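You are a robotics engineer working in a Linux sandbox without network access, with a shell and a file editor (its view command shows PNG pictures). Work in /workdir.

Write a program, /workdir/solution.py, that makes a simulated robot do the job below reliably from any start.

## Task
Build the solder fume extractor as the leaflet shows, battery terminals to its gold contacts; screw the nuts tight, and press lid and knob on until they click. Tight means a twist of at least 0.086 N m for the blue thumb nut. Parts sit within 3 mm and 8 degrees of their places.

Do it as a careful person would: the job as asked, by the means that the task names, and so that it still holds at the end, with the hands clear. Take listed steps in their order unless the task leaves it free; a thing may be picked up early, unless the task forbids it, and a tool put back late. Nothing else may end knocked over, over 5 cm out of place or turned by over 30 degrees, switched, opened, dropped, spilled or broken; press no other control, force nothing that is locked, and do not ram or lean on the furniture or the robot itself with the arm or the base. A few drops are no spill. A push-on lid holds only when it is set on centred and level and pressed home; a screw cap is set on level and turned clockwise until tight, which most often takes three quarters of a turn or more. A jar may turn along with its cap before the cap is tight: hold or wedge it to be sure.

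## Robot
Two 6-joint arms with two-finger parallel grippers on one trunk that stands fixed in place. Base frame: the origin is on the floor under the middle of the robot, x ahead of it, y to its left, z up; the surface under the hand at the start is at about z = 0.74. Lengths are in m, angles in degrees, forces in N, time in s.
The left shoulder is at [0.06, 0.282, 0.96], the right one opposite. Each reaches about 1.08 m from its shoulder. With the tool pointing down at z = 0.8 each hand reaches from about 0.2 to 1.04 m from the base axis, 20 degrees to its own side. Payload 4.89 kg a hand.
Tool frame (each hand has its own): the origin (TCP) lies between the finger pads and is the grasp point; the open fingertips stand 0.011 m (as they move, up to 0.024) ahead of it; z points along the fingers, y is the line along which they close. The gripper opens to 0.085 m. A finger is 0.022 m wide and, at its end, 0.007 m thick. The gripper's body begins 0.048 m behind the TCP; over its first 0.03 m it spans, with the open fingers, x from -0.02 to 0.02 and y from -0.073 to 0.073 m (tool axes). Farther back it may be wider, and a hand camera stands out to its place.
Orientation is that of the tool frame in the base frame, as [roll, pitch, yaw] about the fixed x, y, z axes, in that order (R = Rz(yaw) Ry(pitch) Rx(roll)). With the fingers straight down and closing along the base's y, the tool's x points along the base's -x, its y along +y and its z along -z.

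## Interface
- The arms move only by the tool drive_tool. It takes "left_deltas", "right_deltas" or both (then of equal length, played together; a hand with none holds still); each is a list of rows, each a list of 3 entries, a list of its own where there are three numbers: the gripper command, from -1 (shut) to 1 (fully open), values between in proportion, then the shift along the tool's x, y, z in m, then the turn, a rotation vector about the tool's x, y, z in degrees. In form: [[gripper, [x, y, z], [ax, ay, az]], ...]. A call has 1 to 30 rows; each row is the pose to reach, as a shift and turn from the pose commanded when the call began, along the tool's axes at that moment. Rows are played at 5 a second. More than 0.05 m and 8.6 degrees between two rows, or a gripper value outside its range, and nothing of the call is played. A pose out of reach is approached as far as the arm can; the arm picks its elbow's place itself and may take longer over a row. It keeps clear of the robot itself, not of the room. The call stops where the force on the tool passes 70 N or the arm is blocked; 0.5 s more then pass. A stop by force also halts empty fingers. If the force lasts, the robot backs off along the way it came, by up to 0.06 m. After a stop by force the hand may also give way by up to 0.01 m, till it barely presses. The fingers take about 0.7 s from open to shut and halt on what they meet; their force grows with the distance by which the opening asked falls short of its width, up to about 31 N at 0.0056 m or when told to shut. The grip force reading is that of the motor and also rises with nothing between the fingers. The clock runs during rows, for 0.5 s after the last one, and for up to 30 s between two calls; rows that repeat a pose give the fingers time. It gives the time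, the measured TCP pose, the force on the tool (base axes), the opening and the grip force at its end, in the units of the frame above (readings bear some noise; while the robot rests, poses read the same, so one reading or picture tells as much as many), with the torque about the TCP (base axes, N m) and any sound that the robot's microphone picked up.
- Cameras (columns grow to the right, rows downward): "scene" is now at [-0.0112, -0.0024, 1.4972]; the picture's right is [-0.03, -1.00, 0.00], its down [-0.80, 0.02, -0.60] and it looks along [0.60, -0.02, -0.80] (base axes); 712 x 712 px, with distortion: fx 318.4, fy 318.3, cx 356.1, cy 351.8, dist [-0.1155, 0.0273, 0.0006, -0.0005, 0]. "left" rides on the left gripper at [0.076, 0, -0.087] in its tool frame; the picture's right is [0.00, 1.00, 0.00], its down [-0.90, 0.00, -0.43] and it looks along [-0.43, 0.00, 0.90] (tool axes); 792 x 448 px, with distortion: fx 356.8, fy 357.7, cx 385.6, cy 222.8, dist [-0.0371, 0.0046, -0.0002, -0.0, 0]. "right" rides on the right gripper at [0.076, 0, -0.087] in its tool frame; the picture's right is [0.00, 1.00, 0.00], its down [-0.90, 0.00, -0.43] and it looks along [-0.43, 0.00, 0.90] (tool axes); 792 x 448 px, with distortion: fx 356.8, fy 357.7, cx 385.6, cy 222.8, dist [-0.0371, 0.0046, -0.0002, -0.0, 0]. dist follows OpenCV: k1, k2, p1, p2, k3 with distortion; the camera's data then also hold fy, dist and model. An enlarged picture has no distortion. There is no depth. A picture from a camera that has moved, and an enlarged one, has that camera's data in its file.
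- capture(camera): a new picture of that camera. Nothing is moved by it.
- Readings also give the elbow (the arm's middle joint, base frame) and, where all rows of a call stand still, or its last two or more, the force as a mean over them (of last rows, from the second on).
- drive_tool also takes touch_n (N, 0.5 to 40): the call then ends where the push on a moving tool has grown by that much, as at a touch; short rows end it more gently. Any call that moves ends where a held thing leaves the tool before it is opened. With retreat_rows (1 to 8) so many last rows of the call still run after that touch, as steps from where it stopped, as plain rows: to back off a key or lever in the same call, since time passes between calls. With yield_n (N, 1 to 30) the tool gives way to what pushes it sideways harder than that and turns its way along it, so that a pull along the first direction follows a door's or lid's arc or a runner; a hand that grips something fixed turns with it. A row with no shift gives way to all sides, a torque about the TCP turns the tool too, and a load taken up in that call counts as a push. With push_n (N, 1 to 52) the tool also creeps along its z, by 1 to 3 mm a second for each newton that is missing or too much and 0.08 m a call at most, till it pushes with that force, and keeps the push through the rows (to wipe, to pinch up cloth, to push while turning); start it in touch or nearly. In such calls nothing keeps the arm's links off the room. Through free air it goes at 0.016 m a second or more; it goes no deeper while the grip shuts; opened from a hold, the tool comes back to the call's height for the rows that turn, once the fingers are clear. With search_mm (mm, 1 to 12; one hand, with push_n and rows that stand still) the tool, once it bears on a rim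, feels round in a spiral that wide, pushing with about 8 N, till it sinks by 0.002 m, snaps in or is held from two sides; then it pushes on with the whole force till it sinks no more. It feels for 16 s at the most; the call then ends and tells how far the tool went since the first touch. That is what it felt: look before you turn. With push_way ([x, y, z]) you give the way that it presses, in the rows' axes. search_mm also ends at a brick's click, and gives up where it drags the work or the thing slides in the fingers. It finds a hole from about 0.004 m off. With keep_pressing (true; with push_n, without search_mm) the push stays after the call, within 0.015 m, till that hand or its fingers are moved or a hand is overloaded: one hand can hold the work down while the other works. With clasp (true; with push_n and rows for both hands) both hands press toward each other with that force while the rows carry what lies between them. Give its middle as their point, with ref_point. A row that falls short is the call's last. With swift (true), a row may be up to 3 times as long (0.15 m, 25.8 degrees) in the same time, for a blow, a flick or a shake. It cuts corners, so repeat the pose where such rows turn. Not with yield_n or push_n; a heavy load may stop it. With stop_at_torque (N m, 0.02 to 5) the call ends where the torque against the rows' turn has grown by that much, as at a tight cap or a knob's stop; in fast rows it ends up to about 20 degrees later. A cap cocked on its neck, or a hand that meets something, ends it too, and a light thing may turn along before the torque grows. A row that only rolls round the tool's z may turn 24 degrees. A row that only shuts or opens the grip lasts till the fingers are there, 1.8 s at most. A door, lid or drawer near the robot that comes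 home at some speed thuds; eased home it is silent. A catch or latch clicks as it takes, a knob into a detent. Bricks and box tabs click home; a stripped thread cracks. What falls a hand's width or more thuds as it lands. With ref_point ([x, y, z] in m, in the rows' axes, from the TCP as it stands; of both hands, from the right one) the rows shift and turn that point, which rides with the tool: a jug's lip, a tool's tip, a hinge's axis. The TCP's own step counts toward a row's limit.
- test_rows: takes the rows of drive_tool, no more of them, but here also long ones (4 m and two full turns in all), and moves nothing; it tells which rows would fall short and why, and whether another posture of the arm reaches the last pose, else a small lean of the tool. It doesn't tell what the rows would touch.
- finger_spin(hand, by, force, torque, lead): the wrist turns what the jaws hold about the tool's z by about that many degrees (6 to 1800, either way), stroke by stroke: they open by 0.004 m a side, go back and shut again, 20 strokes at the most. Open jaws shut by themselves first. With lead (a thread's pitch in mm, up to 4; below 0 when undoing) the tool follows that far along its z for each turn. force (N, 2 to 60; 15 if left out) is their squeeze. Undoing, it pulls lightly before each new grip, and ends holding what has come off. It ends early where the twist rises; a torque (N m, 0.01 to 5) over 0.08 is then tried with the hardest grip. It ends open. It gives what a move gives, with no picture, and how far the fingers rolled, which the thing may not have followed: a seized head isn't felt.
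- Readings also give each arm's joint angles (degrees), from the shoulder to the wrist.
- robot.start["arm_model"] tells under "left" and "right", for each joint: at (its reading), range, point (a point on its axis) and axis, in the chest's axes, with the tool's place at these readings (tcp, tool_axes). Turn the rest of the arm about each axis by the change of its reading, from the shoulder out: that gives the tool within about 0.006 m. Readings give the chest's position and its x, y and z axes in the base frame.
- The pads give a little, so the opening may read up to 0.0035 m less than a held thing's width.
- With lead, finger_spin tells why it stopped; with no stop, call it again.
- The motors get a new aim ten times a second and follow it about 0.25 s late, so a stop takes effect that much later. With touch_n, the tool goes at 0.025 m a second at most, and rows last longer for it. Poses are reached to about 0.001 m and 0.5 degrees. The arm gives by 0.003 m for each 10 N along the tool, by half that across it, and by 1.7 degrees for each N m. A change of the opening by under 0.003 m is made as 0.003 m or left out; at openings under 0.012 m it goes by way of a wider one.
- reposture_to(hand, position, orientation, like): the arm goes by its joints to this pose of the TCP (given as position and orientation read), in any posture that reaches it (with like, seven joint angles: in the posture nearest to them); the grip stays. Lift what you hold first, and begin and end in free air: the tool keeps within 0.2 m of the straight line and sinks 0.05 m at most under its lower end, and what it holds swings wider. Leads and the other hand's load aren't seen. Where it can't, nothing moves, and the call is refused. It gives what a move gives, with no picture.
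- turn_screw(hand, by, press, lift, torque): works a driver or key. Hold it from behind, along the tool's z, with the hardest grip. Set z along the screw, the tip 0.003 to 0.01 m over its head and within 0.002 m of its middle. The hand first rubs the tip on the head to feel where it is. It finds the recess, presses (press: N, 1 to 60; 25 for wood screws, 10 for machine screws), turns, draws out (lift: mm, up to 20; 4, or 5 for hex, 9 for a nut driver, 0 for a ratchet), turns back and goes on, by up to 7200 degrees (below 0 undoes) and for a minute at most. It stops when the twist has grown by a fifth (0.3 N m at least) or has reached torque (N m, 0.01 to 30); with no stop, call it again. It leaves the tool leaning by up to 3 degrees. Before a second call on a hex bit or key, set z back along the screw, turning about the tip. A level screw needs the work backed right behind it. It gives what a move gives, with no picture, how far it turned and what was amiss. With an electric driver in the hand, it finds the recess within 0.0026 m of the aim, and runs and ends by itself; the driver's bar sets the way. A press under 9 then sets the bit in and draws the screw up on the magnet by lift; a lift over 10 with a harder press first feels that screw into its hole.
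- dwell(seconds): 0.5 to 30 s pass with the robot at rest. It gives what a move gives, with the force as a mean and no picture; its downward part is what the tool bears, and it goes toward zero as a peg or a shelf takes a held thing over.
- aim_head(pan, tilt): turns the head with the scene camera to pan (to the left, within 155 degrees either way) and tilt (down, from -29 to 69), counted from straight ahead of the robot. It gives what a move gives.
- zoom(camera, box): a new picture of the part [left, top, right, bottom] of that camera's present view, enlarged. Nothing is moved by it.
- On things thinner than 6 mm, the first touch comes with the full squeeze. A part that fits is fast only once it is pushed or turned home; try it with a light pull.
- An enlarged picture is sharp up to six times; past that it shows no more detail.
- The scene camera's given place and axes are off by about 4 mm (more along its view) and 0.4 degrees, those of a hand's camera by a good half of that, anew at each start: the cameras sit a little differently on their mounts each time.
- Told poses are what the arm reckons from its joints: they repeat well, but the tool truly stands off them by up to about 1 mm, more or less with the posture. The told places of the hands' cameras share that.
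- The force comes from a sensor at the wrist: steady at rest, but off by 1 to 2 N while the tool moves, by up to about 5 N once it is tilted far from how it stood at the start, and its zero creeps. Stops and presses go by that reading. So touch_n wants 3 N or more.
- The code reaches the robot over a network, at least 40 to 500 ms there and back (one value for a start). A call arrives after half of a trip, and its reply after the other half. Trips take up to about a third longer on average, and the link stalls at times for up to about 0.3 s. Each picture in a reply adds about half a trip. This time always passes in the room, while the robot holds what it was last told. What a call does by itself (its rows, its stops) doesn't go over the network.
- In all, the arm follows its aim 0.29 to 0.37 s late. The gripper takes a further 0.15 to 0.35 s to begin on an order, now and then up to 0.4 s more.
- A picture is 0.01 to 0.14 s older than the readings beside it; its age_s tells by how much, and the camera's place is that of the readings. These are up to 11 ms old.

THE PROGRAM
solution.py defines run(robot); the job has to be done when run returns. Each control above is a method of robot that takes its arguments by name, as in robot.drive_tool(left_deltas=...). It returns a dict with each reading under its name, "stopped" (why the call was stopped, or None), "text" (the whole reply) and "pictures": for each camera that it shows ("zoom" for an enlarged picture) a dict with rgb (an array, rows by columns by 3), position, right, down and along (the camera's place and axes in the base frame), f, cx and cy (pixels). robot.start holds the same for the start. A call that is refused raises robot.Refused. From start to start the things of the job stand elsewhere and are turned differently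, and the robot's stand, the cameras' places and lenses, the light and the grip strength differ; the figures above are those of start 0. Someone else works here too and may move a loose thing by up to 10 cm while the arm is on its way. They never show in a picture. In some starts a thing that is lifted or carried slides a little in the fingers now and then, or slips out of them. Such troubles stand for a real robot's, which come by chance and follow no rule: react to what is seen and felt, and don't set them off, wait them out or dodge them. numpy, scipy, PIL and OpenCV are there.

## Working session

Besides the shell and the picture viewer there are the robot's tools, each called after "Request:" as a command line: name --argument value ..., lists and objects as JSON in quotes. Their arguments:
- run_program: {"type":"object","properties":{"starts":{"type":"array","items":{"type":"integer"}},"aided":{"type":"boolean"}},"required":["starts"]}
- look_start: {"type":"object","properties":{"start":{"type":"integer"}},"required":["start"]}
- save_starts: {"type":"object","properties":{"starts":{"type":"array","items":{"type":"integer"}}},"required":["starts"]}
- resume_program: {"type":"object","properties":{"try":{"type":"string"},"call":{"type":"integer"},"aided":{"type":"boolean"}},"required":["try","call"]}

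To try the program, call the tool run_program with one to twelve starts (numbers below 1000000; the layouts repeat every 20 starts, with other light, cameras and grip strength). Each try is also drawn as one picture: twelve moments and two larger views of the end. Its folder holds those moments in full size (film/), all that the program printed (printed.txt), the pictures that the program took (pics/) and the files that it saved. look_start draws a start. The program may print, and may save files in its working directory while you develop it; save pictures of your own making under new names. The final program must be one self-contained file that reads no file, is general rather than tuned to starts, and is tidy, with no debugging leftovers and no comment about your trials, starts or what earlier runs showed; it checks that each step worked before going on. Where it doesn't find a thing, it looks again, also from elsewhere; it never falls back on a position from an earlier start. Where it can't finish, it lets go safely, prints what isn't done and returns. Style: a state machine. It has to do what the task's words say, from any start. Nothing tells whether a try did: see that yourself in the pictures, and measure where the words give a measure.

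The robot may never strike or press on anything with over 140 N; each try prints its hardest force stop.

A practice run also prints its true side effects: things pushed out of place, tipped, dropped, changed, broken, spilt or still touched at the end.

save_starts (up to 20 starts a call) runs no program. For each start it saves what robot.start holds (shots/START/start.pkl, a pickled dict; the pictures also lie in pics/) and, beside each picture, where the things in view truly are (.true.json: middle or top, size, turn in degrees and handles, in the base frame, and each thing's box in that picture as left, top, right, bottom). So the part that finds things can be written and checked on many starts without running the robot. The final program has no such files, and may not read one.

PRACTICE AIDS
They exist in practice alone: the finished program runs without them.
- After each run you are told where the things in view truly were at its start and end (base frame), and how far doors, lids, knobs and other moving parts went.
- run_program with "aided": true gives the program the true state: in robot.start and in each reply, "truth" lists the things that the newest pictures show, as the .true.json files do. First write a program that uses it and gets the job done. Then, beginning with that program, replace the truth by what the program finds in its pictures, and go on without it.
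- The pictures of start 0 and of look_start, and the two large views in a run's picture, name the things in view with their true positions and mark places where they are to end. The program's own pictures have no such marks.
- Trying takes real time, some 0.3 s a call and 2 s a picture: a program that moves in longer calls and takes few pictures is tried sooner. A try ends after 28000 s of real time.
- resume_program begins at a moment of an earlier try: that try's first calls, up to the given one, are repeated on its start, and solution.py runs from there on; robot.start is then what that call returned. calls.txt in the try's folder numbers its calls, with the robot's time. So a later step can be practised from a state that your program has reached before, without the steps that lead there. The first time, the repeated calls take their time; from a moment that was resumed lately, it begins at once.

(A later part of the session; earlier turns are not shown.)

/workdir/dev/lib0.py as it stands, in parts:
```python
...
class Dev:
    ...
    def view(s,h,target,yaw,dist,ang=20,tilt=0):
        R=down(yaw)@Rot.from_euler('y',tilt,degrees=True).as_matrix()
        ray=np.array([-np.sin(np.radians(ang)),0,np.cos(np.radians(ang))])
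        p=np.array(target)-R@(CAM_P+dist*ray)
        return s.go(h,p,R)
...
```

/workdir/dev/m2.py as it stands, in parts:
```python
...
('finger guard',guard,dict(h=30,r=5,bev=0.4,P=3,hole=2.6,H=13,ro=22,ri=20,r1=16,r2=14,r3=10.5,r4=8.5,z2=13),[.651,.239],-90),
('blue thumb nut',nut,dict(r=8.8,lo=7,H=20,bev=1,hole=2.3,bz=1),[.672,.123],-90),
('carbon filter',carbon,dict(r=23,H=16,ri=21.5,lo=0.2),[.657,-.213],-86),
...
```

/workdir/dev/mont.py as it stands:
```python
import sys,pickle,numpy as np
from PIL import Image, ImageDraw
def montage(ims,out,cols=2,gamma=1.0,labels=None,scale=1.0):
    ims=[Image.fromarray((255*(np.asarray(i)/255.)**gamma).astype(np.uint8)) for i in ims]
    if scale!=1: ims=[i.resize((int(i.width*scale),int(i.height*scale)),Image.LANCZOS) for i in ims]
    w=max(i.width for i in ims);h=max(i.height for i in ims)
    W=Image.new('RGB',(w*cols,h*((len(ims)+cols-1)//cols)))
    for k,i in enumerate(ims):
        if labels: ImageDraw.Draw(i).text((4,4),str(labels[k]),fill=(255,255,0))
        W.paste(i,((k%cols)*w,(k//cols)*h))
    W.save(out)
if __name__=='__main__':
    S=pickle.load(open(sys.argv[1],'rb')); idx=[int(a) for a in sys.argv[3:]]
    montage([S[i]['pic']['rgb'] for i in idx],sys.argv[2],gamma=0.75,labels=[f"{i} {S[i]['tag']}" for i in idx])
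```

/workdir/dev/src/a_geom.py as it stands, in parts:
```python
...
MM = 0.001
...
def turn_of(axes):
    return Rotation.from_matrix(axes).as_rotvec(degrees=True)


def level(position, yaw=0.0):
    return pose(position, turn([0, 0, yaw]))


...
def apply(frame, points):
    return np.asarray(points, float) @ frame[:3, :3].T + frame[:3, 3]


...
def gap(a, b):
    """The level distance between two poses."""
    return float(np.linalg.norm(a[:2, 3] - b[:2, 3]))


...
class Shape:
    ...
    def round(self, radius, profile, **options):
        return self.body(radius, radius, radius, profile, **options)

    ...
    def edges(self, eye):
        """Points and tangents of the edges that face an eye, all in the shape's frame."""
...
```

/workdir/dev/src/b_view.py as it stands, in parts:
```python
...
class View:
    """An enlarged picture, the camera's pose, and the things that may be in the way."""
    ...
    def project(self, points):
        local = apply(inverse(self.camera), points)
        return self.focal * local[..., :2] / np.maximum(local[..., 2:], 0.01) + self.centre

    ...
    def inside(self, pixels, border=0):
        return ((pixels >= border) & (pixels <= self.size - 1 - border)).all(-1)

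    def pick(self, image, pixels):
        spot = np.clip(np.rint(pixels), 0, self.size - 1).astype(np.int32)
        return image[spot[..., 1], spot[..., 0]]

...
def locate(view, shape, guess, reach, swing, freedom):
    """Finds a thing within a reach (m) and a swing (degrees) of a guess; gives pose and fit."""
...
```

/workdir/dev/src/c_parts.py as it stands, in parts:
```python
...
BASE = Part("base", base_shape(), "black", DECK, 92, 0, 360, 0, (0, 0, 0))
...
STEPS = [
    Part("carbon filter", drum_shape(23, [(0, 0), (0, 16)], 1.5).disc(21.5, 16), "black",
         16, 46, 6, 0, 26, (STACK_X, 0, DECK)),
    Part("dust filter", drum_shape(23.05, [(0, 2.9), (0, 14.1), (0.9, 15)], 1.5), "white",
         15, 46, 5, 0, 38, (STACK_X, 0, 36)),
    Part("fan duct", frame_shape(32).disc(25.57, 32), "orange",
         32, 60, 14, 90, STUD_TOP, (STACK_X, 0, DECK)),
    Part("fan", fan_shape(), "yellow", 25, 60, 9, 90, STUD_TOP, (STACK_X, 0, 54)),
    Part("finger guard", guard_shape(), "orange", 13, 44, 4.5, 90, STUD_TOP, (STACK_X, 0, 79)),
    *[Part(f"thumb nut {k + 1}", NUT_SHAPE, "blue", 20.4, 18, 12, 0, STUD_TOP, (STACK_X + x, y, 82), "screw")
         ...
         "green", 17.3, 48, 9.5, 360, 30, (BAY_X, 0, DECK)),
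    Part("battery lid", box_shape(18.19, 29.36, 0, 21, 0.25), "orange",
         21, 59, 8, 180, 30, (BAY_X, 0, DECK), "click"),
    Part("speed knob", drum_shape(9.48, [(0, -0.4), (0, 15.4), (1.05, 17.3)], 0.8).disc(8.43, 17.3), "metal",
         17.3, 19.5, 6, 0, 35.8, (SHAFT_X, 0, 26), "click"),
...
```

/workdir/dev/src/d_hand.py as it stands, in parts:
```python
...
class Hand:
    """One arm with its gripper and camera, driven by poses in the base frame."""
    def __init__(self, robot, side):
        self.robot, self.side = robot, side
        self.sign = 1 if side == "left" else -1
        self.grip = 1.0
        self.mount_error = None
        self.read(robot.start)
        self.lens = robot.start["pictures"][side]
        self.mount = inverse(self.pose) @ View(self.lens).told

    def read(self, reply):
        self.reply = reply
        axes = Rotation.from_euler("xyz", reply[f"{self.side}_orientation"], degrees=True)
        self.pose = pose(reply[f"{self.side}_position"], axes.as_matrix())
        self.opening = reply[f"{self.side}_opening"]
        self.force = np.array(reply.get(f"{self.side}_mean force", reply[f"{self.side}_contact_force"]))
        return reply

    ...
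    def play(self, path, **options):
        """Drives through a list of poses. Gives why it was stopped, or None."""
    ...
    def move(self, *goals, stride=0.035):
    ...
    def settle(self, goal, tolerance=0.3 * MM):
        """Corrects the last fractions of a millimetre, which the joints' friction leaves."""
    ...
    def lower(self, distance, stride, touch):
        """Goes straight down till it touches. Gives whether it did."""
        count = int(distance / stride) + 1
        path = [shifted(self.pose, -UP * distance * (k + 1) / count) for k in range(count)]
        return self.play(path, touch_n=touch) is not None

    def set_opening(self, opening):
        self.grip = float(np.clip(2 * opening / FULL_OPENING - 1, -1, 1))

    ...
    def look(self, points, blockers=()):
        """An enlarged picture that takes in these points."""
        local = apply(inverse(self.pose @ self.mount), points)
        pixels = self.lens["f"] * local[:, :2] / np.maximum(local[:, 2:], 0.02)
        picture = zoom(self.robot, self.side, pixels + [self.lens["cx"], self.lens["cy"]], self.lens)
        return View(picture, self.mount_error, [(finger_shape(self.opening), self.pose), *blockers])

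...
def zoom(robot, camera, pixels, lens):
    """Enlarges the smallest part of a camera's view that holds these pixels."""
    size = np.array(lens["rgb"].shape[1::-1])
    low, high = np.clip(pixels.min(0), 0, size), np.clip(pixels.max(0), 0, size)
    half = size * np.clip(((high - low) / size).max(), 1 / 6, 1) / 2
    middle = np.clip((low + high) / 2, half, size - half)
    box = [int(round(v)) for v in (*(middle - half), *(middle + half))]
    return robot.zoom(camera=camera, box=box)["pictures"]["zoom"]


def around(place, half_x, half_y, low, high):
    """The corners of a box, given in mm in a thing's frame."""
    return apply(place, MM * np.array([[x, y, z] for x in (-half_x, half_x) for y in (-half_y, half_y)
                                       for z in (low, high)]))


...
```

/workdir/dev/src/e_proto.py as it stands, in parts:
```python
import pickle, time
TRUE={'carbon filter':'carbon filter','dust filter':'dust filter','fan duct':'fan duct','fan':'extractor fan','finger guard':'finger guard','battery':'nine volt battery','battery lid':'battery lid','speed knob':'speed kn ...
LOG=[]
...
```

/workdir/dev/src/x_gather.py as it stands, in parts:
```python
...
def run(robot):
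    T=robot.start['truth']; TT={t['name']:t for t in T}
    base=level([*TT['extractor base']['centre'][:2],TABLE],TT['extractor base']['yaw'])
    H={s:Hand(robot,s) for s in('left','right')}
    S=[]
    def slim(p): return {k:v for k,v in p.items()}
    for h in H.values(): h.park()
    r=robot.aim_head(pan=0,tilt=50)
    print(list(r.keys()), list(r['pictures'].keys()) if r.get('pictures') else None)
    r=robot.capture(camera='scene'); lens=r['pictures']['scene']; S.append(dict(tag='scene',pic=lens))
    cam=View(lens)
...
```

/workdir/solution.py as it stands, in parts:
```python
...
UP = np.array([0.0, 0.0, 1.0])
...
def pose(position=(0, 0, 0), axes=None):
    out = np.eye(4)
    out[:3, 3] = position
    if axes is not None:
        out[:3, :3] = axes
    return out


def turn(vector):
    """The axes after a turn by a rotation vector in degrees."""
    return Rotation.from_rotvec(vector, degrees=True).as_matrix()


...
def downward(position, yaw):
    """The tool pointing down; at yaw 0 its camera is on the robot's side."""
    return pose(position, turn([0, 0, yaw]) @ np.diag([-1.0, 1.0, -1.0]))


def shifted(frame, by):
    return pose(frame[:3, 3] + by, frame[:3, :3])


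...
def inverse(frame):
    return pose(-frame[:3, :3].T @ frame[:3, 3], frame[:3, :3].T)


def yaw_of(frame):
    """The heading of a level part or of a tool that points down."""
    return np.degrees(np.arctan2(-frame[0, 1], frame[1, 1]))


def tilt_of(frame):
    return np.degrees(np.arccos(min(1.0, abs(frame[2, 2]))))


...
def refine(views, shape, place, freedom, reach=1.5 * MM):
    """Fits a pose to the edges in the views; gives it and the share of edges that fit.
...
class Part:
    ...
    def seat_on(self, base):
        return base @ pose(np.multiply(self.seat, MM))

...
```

View /workdir/dev/v/all.png

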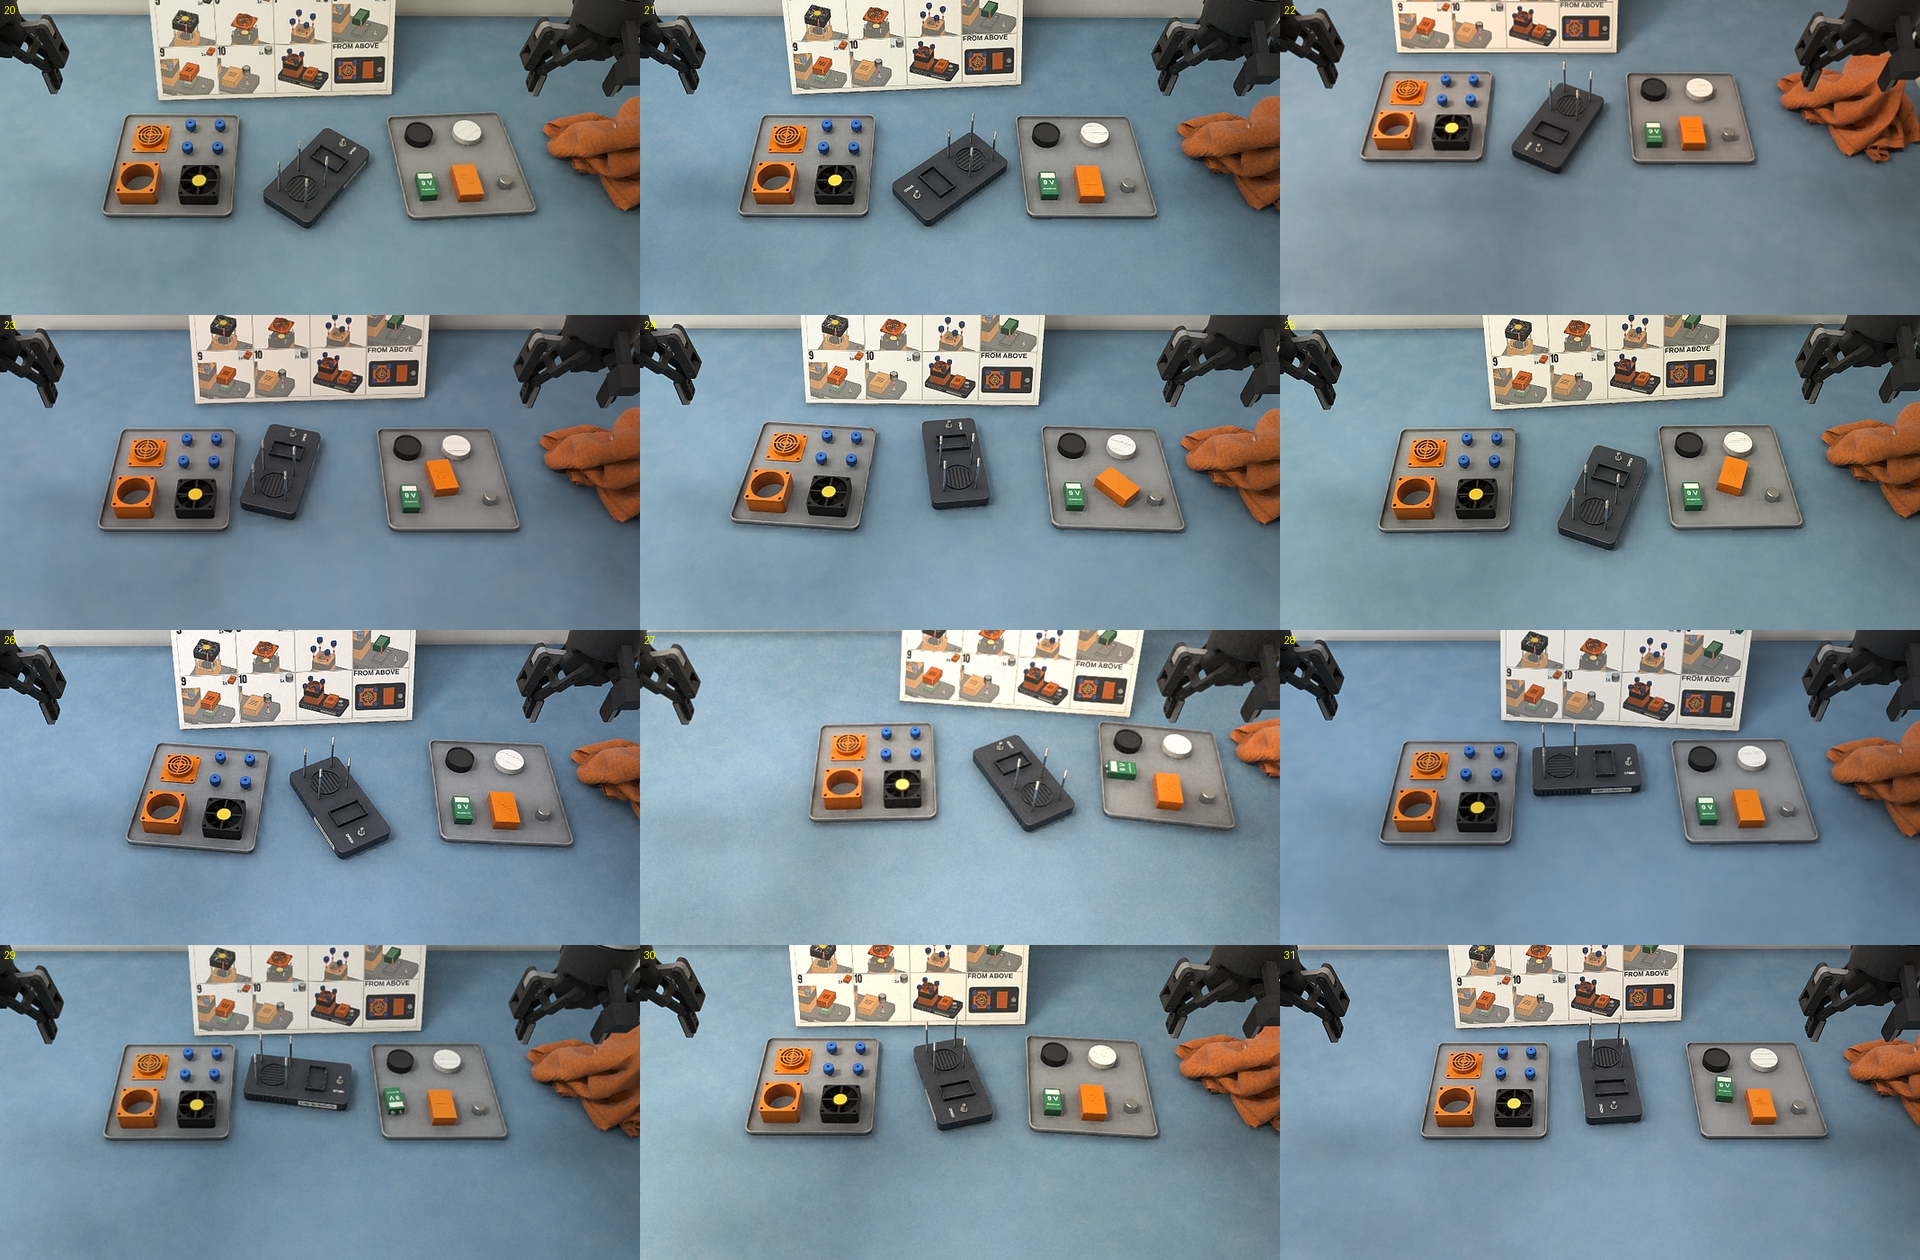

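View /workdir/dev/v/tiles.png

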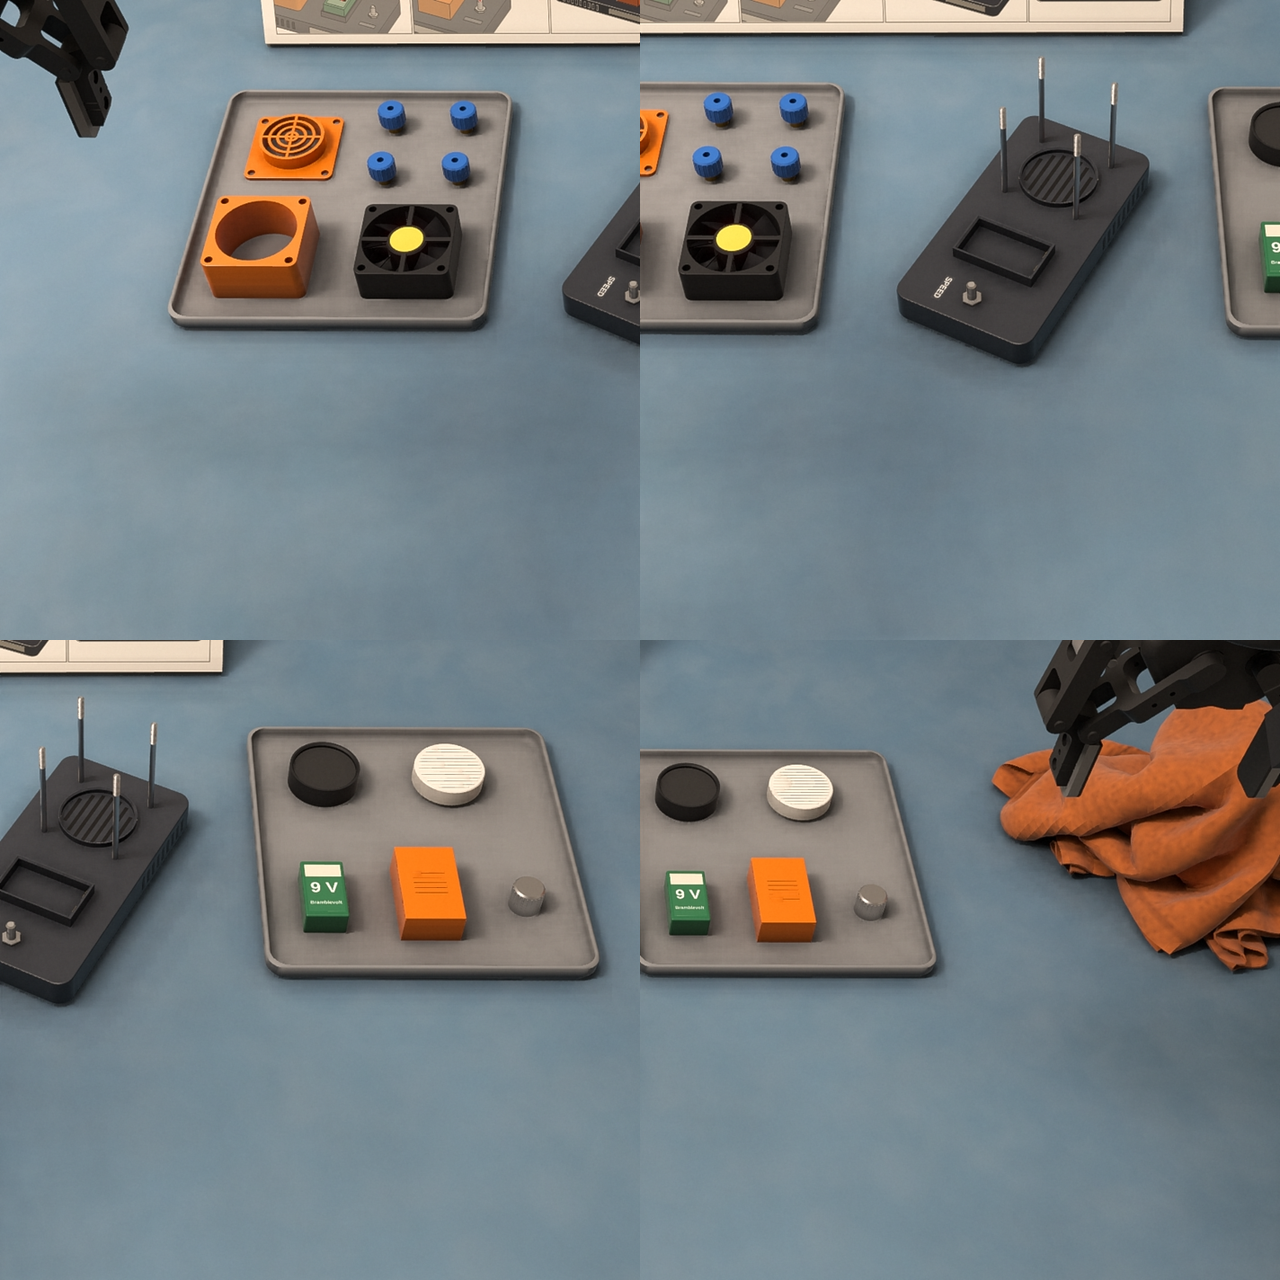

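```bash
cd /workdir/dev; cat > env.py <<'EOF'
import sys,pickle,glob,time,os
for f in ('a_geom','b_view','c_parts','d_hand'):
    exec(compile(open(f'/workdir/dev/src/{f}.py').read(),f'/workdir/dev/src/{f}.py','exec'))
from mont import montage
TRUE={'base':'extractor base','carbon filter':'carbon filter','dust filter':'dust filter','fan duct':'fan duct','fan':'extractor fan','finger guard':'finger guard','battery':'nine volt battery','battery lid':'battery lid','speed knob':'speed knob'}
def truename(p): return 'blue thumb nut' if 'nut' in p.name else TRUE[p.name]
def draw(view,shape,place,img=None,col=(255,0,0),r=14):
    img=(255*(view.rgb/255.)**0.75).astype(np.uint8) if img is None else img
    pts=view.edges(shape,place)[0]
    for u,v in view.project(pts): cv2.circle(img,(int(u*16),int(v*16)),r,col,-1,cv2.LINE_AA,4)
    return img
def show(p): return '%s %s'%(np.round(p[:3,3]*1000,1),np.round(turn_of(p[:3,:3]),1))
np.set_printoptions(suppress=True,linewidth=200)
EOF
cat > g2.py <<'EOF'
from env import *
import collections
C=collections.defaultdict(list)
spots={'extractor base':(0,32,22),'carbon filter':(0,0,16),'dust filter':(0,0,15),'fan duct':(0,0,0),'extractor fan':(0,0,25),'nine volt battery':(0,-17,17),'battery lid':(0,0,21),'speed knob':(0,0,17),'blue thumb nut':(0,5,20)}
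for s in range(20,32):
    D=pickle.load(open(f'/workdir/runs/007_start{s}/shots.pkl','rb'))
    for sh in D['shots']:
        if sh['tag'] not in('tile','tray'): continue
        v=View(sh['pic']); med=np.median(v.rgb.reshape(-1,3),0)
        C['median',sh['tag']].append((med,med))
        for t in D['truth']:
            for p in [BASE]+STEPS[:6]+STEPS[9:]:
                if truename(p)!=t['name']: continue
                at=level([*t['centre'][:2],t['foot_top_z'][0]],t['yaw'])
                if not v.inside(v.project(around(at,p.width/2,p.width/2,0,p.height)),5).all(): continue
                q,shr=locate(v,p.shape,at,0.02,2 if p.symmetry else 0,(3,3,0.5,0,0,2 if p.symmetry else 0))
                C['share '+p.name,sh['tag']].append(shr)
                C['off',sh['tag']].append(gap(q,at)*1000)
                loc=np.array({'fan duct':(27.7,0,32),'finger guard':(26,0,3)}.get(p.name,spots.get(t['name'])))*MM
                C[p.name,sh['tag']].append((v.pick(cv2.blur(v.rgb,(3,3)),v.project(apply(q,loc))),med))
for k,l in sorted(C.items()):
    if k[0].startswith(('share','off')): print(k,len(l),np.round(np.percentile(l,[0,10,50,100]),2)); continue
    rgb=np.array([a for a,b in l],np.float32); med=np.array([b for a,b in l])
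    hsv=cv2.cvtColor(rgb[None]/255,cv2.COLOR_RGB2HSV)[0]
    rel=rgb.mean(1)/med.mean(1)
    f=lambda a:'%.2f..%.2f..%.2f'%tuple(np.percentile(a,[0,50,100]))
    print('%-28s'%str(k),len(l),'H',f(hsv[:,0]),'S',f(hsv[:,1]),'V',f(hsv[:,2]),'rel',f(rel))
EOF
time python3 g2.py
```

```text
('base', 'tile')             20 H 0.00..212.14..300.00 S 0.00..0.06..0.16 V 0.24..0.28..0.35 rel 0.42..0.50..0.53
('base', 'tray')             1 H 280.00..280.00..280.00 S 0.04..0.04..0.04 V 0.30..0.30..0.30 rel 0.45..0.45..0.45
('battery', 'tile')          23 H 131.58..139.41..145.07 S 0.45..0.49..0.52 V 0.49..0.53..0.61 rel 0.69..0.75..0.80
('battery', 'tray')          12 H 128.94..138.06..150.46 S 0.37..0.40..0.43 V 0.49..0.59..0.68 rel 0.89..0.93..0.98
('battery lid', 'tile')      20 H 26.06..27.78..28.80 S 0.83..0.89..0.92 V 0.80..0.89..0.95 rel 0.88..0.96..1.06
('battery lid', 'tray')      12 H 26.47..27.80..30.98 S 0.81..0.86..0.92 V 0.83..0.93..1.00 rel 0.99..1.07..1.12
('carbon filter', 'tile')    23 H 0.00..36.00..80.00 S 0.00..0.10..0.21 V 0.22..0.24..0.29 rel 0.41..0.44..0.47
('carbon filter', 'tray')    12 H 0.00..37.50..180.00 S 0.00..0.06..0.19 V 0.21..0.24..0.27 rel 0.46..0.48..0.50
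('dust filter', 'tile')      20 H 28.70..46.18..60.00 S 0.02..0.07..0.14 V 0.82..0.90..1.00 rel 1.57..1.71..1.97
('dust filter', 'tray')      12 H 30.00..48.19..300.00 S 0.00..0.05..0.16 V 0.88..0.95..1.00 rel 1.71..1.91..2.01
('fan', 'tile')              23 H 45.33..48.59..59.57 S 0.55..0.72..0.79 V 0.89..0.95..1.00 rel 1.12..1.22..1.50
('fan', 'tray')              12 H 41.97..48.68..58.98 S 0.64..0.70..0.78 V 0.86..0.98..1.00 rel 1.15..1.25..1.31
('fan duct', 'tile')         14 H 26.10..27.60..29.69 S 0.76..0.81..0.86 V 0.88..0.94..1.00 rel 0.88..0.95..1.12
('fan duct', 'tray')         12 H 24.64..27.49..31.56 S 0.78..0.84..0.88 V 0.85..0.96..1.00 rel 0.88..0.98..1.06
('finger guard', 'tile')     15 H 24.27..25.56..26.98 S 0.86..0.88..0.91 V 0.69..0.77..0.93 rel 0.68..0.73..0.80
('finger guard', 'tray')     12 H 24.19..26.09..26.98 S 0.83..0.86..0.89 V 0.74..0.81..0.98 rel 0.75..0.82..0.88
('median', 'tile')           48 H 190.43..201.18..208.80 S 0.14..0.22..0.30 V 0.51..0.60..0.73 rel 1.00..1.00..1.00
('median', 'tray')           24 H 170.00..200.59..216.00 S 0.04..0.16..0.32 V 0.42..0.56..0.73 rel 1.00..1.00..1.00
('off', 'tile') 267 [ 0.5   1.67  4.82 12.28]
('off', 'tray') 145 [0.16 1.26 2.45 5.44]
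('share base', 'tile') 20 [0.67 0.69 0.91 0.94]
('share base', 'tray') 1 [0.84 0.84 0.84 0.84]
('share battery', 'tile') 23 [0.85 0.88 0.97 1.  ]
('share battery', 'tray') 12 [0.75 0.81 0.92 0.96]
('share battery lid', 'tile') 20 [0.92 0.98 1.   1.  ]
('share battery lid', 'tray') 12 [0.78 0.86 0.96 1.  ]
('share carbon filter', 'tile') 23 [0.57 0.61 0.67 0.77]
('share carbon filter', 'tray') 12 [0.57 0.6  0.64 0.71]
('share dust filter', 'tile') 20 [0.84 0.94 0.98 0.99]
('share dust filter', 'tray') 12 [0.81 0.88 0.92 0.96]
('share fan', 'tile') 23 [0.92 0.93 0.97 0.98]
('share fan', 'tray') 12 [0.97 0.97 0.98 0.99]
('share fan duct', 'tile') 14 [0.95 0.97 0.99 1.  ]
('share fan duct', 'tray') 12 [0.88 0.89 0.9  0.97]
('share finger guard', 'tile') 15 [0.88 0.92 0.96 0.98]
('share finger guard', 'tray') 12 [0.94 0.96 0.97 0.98]
('share speed knob', 'tile') 13 [0.76 0.77 0.79 0.89]
('share speed knob', 'tray') 12 [0.7  0.71 0.8  0.85]
('share thumb nut 1', 'tile') 96 [0.79 0.81 0.82 0.85]
('share thumb nut 1', 'tray') 48 [0.74 0.82 0.83 0.87]
('speed knob', 'tile')       13 H 26.25..38.82..45.00 S 0.06..0.12..0.21 V 0.49..0.52..0.62 rel 0.92..0.99..1.03
('speed knob', 'tray')       12 H 15.00..40.50..180.00 S 0.02..0.07..0.16 V 0.50..0.56..0.67 rel 1.06..1.14..1.24
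('thumb nut 1', 'tile')      96 H 212.31..214.61..217.06 S 0.65..0.68..0.72 V 0.68..0.79..0.92 rel 0.80..0.90..1.05
('thumb nut 1', 'tray')      48 H 212.77..214.98..217.06 S 0.63..0.67..0.73 V 0.60..0.81..0.99 rel 0.84..0.91..0.98
real	0m54.932s
user	0m54.019s
sys	0m0.320s
```

```bash
cd /workdir; grep -n -A32 "== thumb nut 2" runs/006_start0/printed.txt | cut -c1-330; sed -n 150,158p runs/006_start0/calls.txt | cut -c1-200
```

```text
117:== thumb nut 2 171
118-   40 see thumb nut 2 [622.8 122.3 743.5] [ -0.   0. -90.] share 0.99
119-   # 175 324.0 drive_tool {'touch_n': 5} [0.6231, 0.1224, 0.7806] [-179.8, -0.2, -179.8] F [0.0, 0.4, 1.0] T [-0.04, -0.02, 0.02] 0.032 []
120-  opening 0.0177 25.7 [0.34 0.42 0.75]
121-   41 held thumb nut 2 [623.5 121.6 783.1] [ -0.7  -0.2 -90. ] share 0.96
122-     held [-0.44 -0.78 37.14] was [1.400e-01 3.000e-02 3.721e+01] turn [0.54 0.34 0.  ] 0.0177
123-   42 base [570.  -41.2 740.3] [ -0.    0.  -37.4] share 0.94
124-   43 held thumb nut 2 [572.  -11.7 843.1] [ -0.8  -0.5 -90. ] share 0.97
125-     held [-0.34 -0.6  36.91] was [-0.44 -0.78 37.14] turn [ 0.28 -0.2   0.  ] 0.0177
126-  aligned [-0.2  0.   0.2]
127-   # 191 344.1 drive_tool {'touch_n': 4} [0.5712, -0.0103, 0.8661] [-179.8, -0.1, -179.8] F [1.4, 1.2, 0.6] T [-0.11, 0.11, 0.0] 0.0177 []
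128-  z 88.9 False
129-   # 192 345.4 drive_tool {'touch_n': 4} [0.5717, -0.01, 0.8627] [-179.9, 0.0, -179.8] F [1.8, 2.5, 0.9] T [-0.02, -0.04, 0.0] 0.0177 ["stopped in row 2 (left hand): the force on the tool changed by as much as was asked; the commanded pose now lies on the row's line, as far along as the tool got"]
130-  z 85.5 True
131-   # 193 388.0 finger_spin {'hand': 'left', 'by': 720, 'force': 15, 'torque': 0.12, 'lead': 0.7} [0.5702, -0.0098, 0.8615] [180.0, 0.5, 0.1] F [0.3, 0.0, 0.4] T [0.0, 0.06, 0.01] 0.0275 ['fingers rolled: 720.0', 'strokes: 5']
132-  z 84.3
133-   # 194 440.4 finger_spin {'hand': 'left', 'by': 720, 'force': 15, 'torque': 0.12, 'lead': 0.7} [0.571, -0.0098, 0.8602] [-179.4, 0.0, 0.8] F [1.0, 0.5, 0.2] T [-0.06, 0.13, 0.01] 0.0275 ['fingers rolled: 720.0', 'strokes: 5']
134-  z 83.0
135-   # 195 492.3 finger_spin {'hand': 'left', 'by': 720, 'force': 15, 'torque': 0.12, 'lead': 0.7} [0.5706, -0.0095, 0.8589] [-179.6, -0.3, 1.2] F [0.9, 0.6, 1.0] T [-0.07, 0.13, 0.0] 0.0264 ['fingers rolled: 720.0', 'strokes: 5']
136-  z 81.7
137-   # 196 514.4 finger_spin {'hand': 'left', 'by': 720, 'force': 15, 'torque': 0.12, 'lead': 0.7} [0.5706, -0.0095, 0.859] [179.6, -0.1, 158.6] F [0.8, 0.8, 0.6] T [-0.11, 0.1, -0.01] 0.0264 ['fingers rolled: 7.0', 'strokes: 2', 'stopped: the twist at the wrist rose to the torque asked for']
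138-  z 81.8
139-   44 seated thumb nut 2 [571.6  -9.9 822.2] [ -0.2   0.1 -37.4] share 0.97
140-   in base frame [-17.7  25.8  81.9] [-0.2 -0.   0. ]
141-== thumb nut 3 199
142-   45 see thumb nut 3 [672.9 172.4 744. ] [ -0.   0. -90.] share 0.98
143-   # 203 523.6 drive_tool {'touch_n': 5} [0.6736, 0.1728, 0.7803] [179.6, 0.4, 180.0] F [0.8, 0.7, 0.8] T [-0.08, 0.11, -0.01] 0.0325 []
144-  opening 0.0177 24.2 [0.66 0.36 0.38]
145-   46 held thumb nut 3 [673.2 172.  783. ] [  0.5   1.  -90. ] share 0.96
146-     held [-0.2  -0.11 37.19] was [ 0.06  0.12 36.36] turn [-0.98  0.32 -0.  ] 0.0177
147-   47 base [570.2 -40.4 740.4] [ -0.    0.  -36.9] share 0.93
148-   48 held thumb nut 3 [531.2  19.8 843.4] [  1.    1.2 -90. ] share 0.98
149-     held [ 3.200e-01 -2.000e-02  3.662e+01] was [-0.2  -0.11 37.19] turn [-0.2  -0.11 -0.  ] 0.0177
150 228.2 s drive_tool
151 230.0 s drive_tool
152 231.6 s drive_tool
153 231.6 s zoom
154 234.8 s drive_tool
155 234.8 s zoom
156 237.5 s drive_tool
157 238.6 s drive_tool
158 238.7 s zoom
```

```bash
cd /workdir; grep -A22 "== thumb nut 1" runs/006_start0/printed.txt | cut -c1-300;  grep -A16 "== fan duct" runs/006_start0/printed.txt | cut -c1-250 | tail -12
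```

```text
== thumb nut 1 146
   35 see thumb nut 1 [672.9 122.4 743.7] [ -0.   0. -90.] share 1.00
   # 150 228.2 drive_tool {'touch_n': 5} [0.6726, 0.1222, 0.7801] [-180.0, 0.3, -180.0] F [0.5, 0.4, 0.1] T [-0.06, 0.09, 0.0] 0.032 []
  opening 0.0177 26.6 [0.63 0.66 0.2 ]
   36 held thumb nut 1 [673.9 121.9 782.9] [  0.7   1.4 -90. ] share 0.99
     held [-0.24 -0.16 37.07] was [-0.19  0.24 36.47] turn [-1.38  0.44  0.01] 0.0177
   37 base [570.4 -40.9 740.5] [ -0.    0.  -37.1] share 0.93
   38 held thumb nut 1 [501.2 -20.8 843.3] [  0.9   1.1 -90. ] share 0.99
     held [-0.22 -0.13 36.33] was [-0.24 -0.16 37.07] turn [-0.36 -0.41  0.01] 0.0177
  aligned [-0.5  0.3  0.7]
   # 166 248.0 drive_tool {'touch_n': 4} [0.5015, -0.0207, 0.8688] [-179.9, 0.0, 180.0] F [0.1, 0.6, 0.7] T [-0.04, -0.11, 0.01] 0.0177 ["stopped in row 8 (left hand): the force on the tool changed by as much as was asked; the commanded pose now lies on the row's line, as far along as the tool got"]
  z 92.0 True
   # 167 296.8 finger_spin {'hand': 'left', 'by': 720, 'force': 15, 'torque': 0.12, 'lead': 0.7} [0.5008, -0.02, 0.8661] [-179.7, -0.1, 0.1] F [0.6, 0.7, 0.7] T [-0.09, 0.08, 0.01] 0.0269 ['fingers rolled: 720.0', 'strokes: 5']
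  z 89.3
   # 168 314.4 finger_spin {'hand': 'left', 'by': 720, 'force': 15, 'torque': 0.12, 'lead': 0.7} [0.5005, -0.0197, 0.8687] [-180.0, 0.5, -179.8] F [1.0, -0.2, 0.6] T [0.04, 0.12, 0.0] 0.0 ['fingers rolled: 0.0', 'strokes: 0', 'stopped: the grip shut on nothing']
  z 91.9
   39 seated thumb nut 1 [501.3 -20.2 825.5] [ -0.1  -0.  -37.1] share 0.96
   in base frame [-67.6 -25.2  85. ] [-0.1 -0.1 -0. ]
== thumb nut 2 171
   40 see thumb nut 2 [622.8 122.3 743.5] [ -0.   0. -90.] share 0.99
   # 175 324.0 drive_tool {'touch_n': 5} [0.6231, 0.1224, 0.7806] [-179.8, -0.2, -179.8] F [0.0, 0.4, 1.0] T [-0.04, -0.02, 0.02] 0.032 []
  opening 0.0177 25.7 [0.34 0.42 0.75]
   41 held thumb nut 2 [623.5 121.6 783.1] [ -0.7  -0.2 -90. ] share 0.96
     held [ 0.21 -0.72 33.16] was [-2.00e-02 -7.00e-02  3.34e+01] turn [0.09 0.14 0.01] 0.06
   22 base [570.6 -41.  740. ] [ -0.   0. -37.] share 0.98
   23 held fan duct [538.2 -15.2 842.3] [-1.00e-01 -1.00e-01 -1.27e+02] share 1.00
     held [-0.37 -0.16 33.51] was [ 0.21 -0.72 33.16] turn [ 0.06 -0.09  0.07] 0.06
  aligned [ 0.1  0.1 -0.1]
   # 88 136.6 drive_tool {'touch_n': 4} [0.5373, -0.0154, 0.8622] [179.9, 0.2, 143.0] F [0.3, 0.5, -0.2] T [-0.07, 0.04, 0.01] 0.06 []
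  z 88.7 False
   # 89 141.8 drive_tool {'touch_n': 4} [0.5366, -0.0155, 0.7988] [179.9, 0.1, 143.0] F [0.3, 0.6, 0.2] T [-0.09, 0.05, 0.01] 0.06 []
  z 25.3 False
   # 90 143.7 drive_tool {'touch_n': 4} [0.5367, -0.0155, 0.7957] [179.8, 0.1, 143.0] F [-0.1, 0.7, 1.5] T [-0.09, 0.0, 0.02] 0.06 ["stopped in row 7 (left hand): the force on the tool changed by as much as was asked; the commanded pose now lies on t
  z 22.2 True
   24 seated fan duct [536.5 -15.5 763.1] [ -0.    0.3 -37. ] share 1.00
```

```bash
cd /workdir; python3 - <<'EOF'
s=open('dev/src/d_hand.py').read()
s=s.replace('''        self.read(robot.start)
        self.lens = robot.start["pictures"][side]
''','''        self.lens = self.read(robot.capture(camera=side))["pictures"][side]
''')
s=s.replace('''        picture = zoom(self.robot, self.side, pixels + [self.lens["cx"], self.lens["cy"]], self.lens)
        return View(picture, self.mount_error,''','''        for _ in range(3):
            before = self.pose
            self.read(zoom(self.robot, self.side, pixels + [self.lens["cx"], self.lens["cy"]], self.lens))
            if np.linalg.norm(self.pose[:3, 3] - before[:3, 3]) < 0.25 * MM:
                break
        return View(self.reply["pictures"]["zoom"], self.mount_error,''')
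s=s.replace('''return robot.zoom(camera=camera, box=box)["pictures"]["zoom"]''','''return robot.zoom(camera=camera, box=box)''')
open('dev/src/d_hand.py','w').write(s)
EOF
cat > dev/src/x_ins.py <<'EOF'
def run(robot):
    h=Hand(robot,'left'); h.set_opening(0.008)
    h.mount_error=pose(np.array([-0.3,-0.3,2.0])*MM,turn([0.11,0.10,-0.04]))
    base=level([0.5704,-0.0409,0.7405],-37.1); part=STEPS[5]
    held=pose(np.array([-0.22,-0.13,36.33])*MM,np.diag([-1.,1,-1]))
    blk=[(p.shape,p.seat_on(base)) for p in STEPS[:5]]
    zz=lambda: round(((h.pose@held)[2,3]-base[2,3])*1000,1)
    def goal(z):
        seat=part.seat_on(base); seat[2,3]=base[2,3]+z*MM
        R=downward(0,0)[:3,:3]
        return pose(seat[:3,3]-R@held[:3,3],R)
    rest=lambda: [l for l in h.reply['text'].split('\n') if not l.startswith(('left','right','chest','head','time'))]
    for off in ((0,0),(0.8,0),(-0.8,0),(0,0.8),(0,-0.8),(1.3,0),(0,-1.3),(-2,0),(0,2),(2.5,-2)):
        h.move(goal(101))
        at=h.pose@held
        p0=h.pose.copy()
        v=h.look(around(at,15,15,-14,21),blk)
        creep=np.linalg.norm(h.pose[:3,3]-p0[:3,3])*1000
        p,s=locate(v,part.shape,h.pose@held,0.003,0,(2,2,1,0.5,0.5,0)); held=inverse(h.pose)@p
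        v.blockers.append((part.shape,p))
        w=h.look(around(base,92,50,22,94),blk+[(part.shape,p)])
        b0,s0=locate(w,BASE.shape,base,0.006,3,(3,3,1,0,0,3))
        base,s2=refine([w,v],BASE.shape,b0,(3,3,1,0,0,3),0.8*MM)
        print('creep %.2f held'%creep,np.round(held[:3,3]*1000,2),round(tilt_of(held),1),round(s,2),'base',np.round(b0[:3,3]*1000,2),np.round(base[:3,3]*1000,2),round(yaw_of(base),2),round(s0,2),round(s2,2))
        g=shifted(goal(95.5),np.array([*off,0])*MM)
        h.move(g); h.settle(g)
        xy=lambda: np.round((h.pose[:2,3]-goal(90)[:2,3])*1000,1)
        a=xy()
        hit=h.lower(0.007,0.001,4)
        print(' off',off,'aligned',a,'then',xy(),'z',zz(),hit,h.force)
        if hit:
            t=h.reply['time']
            h.play([h.pose]*3,push_n=8,search_mm=3)
            print('   search z',zz(),xy(),h.force,round(h.reply['time']-t,1),rest())
        else:
            hit=h.lower(0.007,0.001,4); print('   on z',zz(),xy(),hit,h.force)
        h.move(shifted(h.pose,UP*(101-zz())*MM),stride=0.004)
EOF
cat dev/src/{a_geom,b_view,c_parts,d_hand,x_ins}.py > solution.py; sed -n 160,167p runs/006_start0/calls.txt
```

```text
160 241.0 s drive_tool
161 242.0 s drive_tool
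162 242.9 s drive_tool
163 243.9 s drive_tool
164 244.8 s drive_tool
165 245.8 s drive_tool
166 248.0 s drive_tool
167 296.8 s finger_spin
```

Request:
resume_program --try "006_start0" --call 160

```text
start 0: the program crashed; ended at 241 s after 1 calls; force stops 0; side effects: fx nut3 is still touched; picture: runs/008_start0/film.png
truly, at the start (base frame, m): extractor base middle [0.57, -0.04, 0.787], turned -37.0 degrees; carbon filter middle [0.657, -0.213, 0.752], turned -86.0 degrees; dust filter middle [0.662, -0.295, 0.751], turned -86.0 degrees; fan duct middle [0.547, 0.239, 0.76], turned -90.0 degrees; extractor fan middle [0.547, 0.145, 0.756], turned -90.0 degrees; finger guard middle [0.651, 0.239, 0.75], turned -90.0 degrees; nine volt battery middle [0.55, -0.21, 0.752], turned -86.0 degrees; battery lid middle [0.555, -0.274, 0.754], turned -86.0 degrees; speed knob middle [0.559, -0.336, 0.752], turned -86.0 degrees; blue thumb nut middle [0.622, 0.173, 0.754], turned -90.0 degrees; blue thumb nut middle [0.672, 0.173, 0.754], turned -90.0 degrees; blue thumb nut middle [0.622, 0.123, 0.754], turned -90.0 degrees; blue thumb nut middle [0.672, 0.123, 0.754], turned -90.0 degrees; filter parts tray middle [0.602, -0.269, 0.746], turned -86.0 degrees; fan parts tray middle [0.599, 0.192, 0.746], turned -90.0 degrees; orange workshop t-shirt middle [0.609, -0.539, 0.776], its own corners (two of the hem, then the upper outer ends) [[0.613, -0.458, 0.742], [0.632, -0.534, 0.741], [0.511, -0.555, 0.741], [0.682, -0.478, 0.743]], the middle of its top edge [0.557, -0.629, 0.742], 17% lying open
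truly, at the end (base frame, m): extractor base middle [0.57, -0.04, 0.787], turned -37.0 degrees; fan duct middle [0.536, -0.015, 0.778], turned -127.0 degrees; extractor fan middle [0.536, -0.015, 0.806], turned -127.0 degrees; finger guard middle [0.537, -0.015, 0.825], turned -127.0 degrees; nine volt battery middle [0.55, -0.21, 0.752], turned -86.0 degrees; battery lid middle [0.555, -0.274, 0.754], turned -86.0 degrees; speed knob middle [0.559, -0.336, 0.752], turned -86.0 degrees; blue thumb nut middle [0.622, 0.173, 0.754], turned -90.0 degrees; blue thumb nut middle [0.672, 0.173, 0.754], turned -90.0 degrees; blue thumb nut middle [0.622, 0.123, 0.754], turned -90.0 degrees; blue thumb nut middle [0.501, -0.02, 0.847], turned -90.0 degrees; fan parts tray middle [0.599, 0.192, 0.746], turned -90.0 degrees; filter parts tray middle [0.602, -0.269, 0.746], turned -86.0 degrees; orange workshop t-shirt middle [0.609, -0.539, 0.776], its own corners (two of the hem, then the upper outer ends) [[0.613, -0.458, 0.742], [0.632, -0.534, 0.741], [0.511, -0.555, 0.741], [0.682, -0.478, 0.743]], the middle of its top edge [0.557, -0.629, 0.742], 17% lying open; fume extractor leaflet middle [0.849, 0.035, 0.873], turned -88.0 degrees
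Traceback (most recent call last):
  File "solution.py", line 664, in run
    h=Hand(robot,'left'); h.set_opening(0.008)
  File "solution.py", line 544, in __init__
    self.lens = self.read(robot.capture(camera=side))["pictures"][side]
                ~~~~~~~~~^^^^^^^^^^^^^^^^^^^^^^^^^^^^
  File "solution.py", line 549, in read
    axes = Rotation.from_euler("xyz", reply[f"{self.side}_orientation"], degrees=True)
                                      ~~~~~^^^^^^^^^^^^^^^^^^^^^^^^^^^^
KeyError: 'left_orientation'
```

```bash
cd /workdir; python3 - <<'EOF'
s=open('dev/src/d_hand.py').read()
s=s.replace('''        self.lens = self.read(robot.capture(camera=side))["pictures"][side]
''','''        self.read(robot.dwell(seconds=0.5))
        self.lens = robot.capture(camera=side)["pictures"][side]
''')
s=s.replace('''        for _ in range(3):
            before = self.pose
            self.read(zoom(self.robot, self.side, pixels + [self.lens["cx"], self.lens["cy"]], self.lens))
            if np.linalg.norm(self.pose[:3, 3] - before[:3, 3]) < 0.25 * MM:
                break
        return View(self.reply["pictures"]["zoom"], self.mount_error,''','''        picture = zoom(self.robot, self.side, pixels + [self.lens["cx"], self.lens["cy"]], self.lens)
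        self.pose = View(picture).told @ inverse(self.mount)
        return View(picture, self.mount_error,''')
s=s.replace('''return robot.zoom(camera=camera, box=box)''','''return robot.zoom(camera=camera, box=box)["pictures"]["zoom"]''')
open('dev/src/d_hand.py','w').write(s)
EOF
cat dev/src/{a_geom,b_view,c_parts,d_hand,x_ins}.py > solution.py; cat runs/006_start0/pics/005_zoom.json
```

```text
{"position": [0.4471, 0.0303, 1.0429], "right": [0.0001, 1.0, -0.0017], "down": [0.9031, 0.0005, 0.4294], "along": [0.4294, -0.0016, -0.9031], "f": 584.1, "cx": 534.9, "cy": 257.9, "age_s": 0.113}
```

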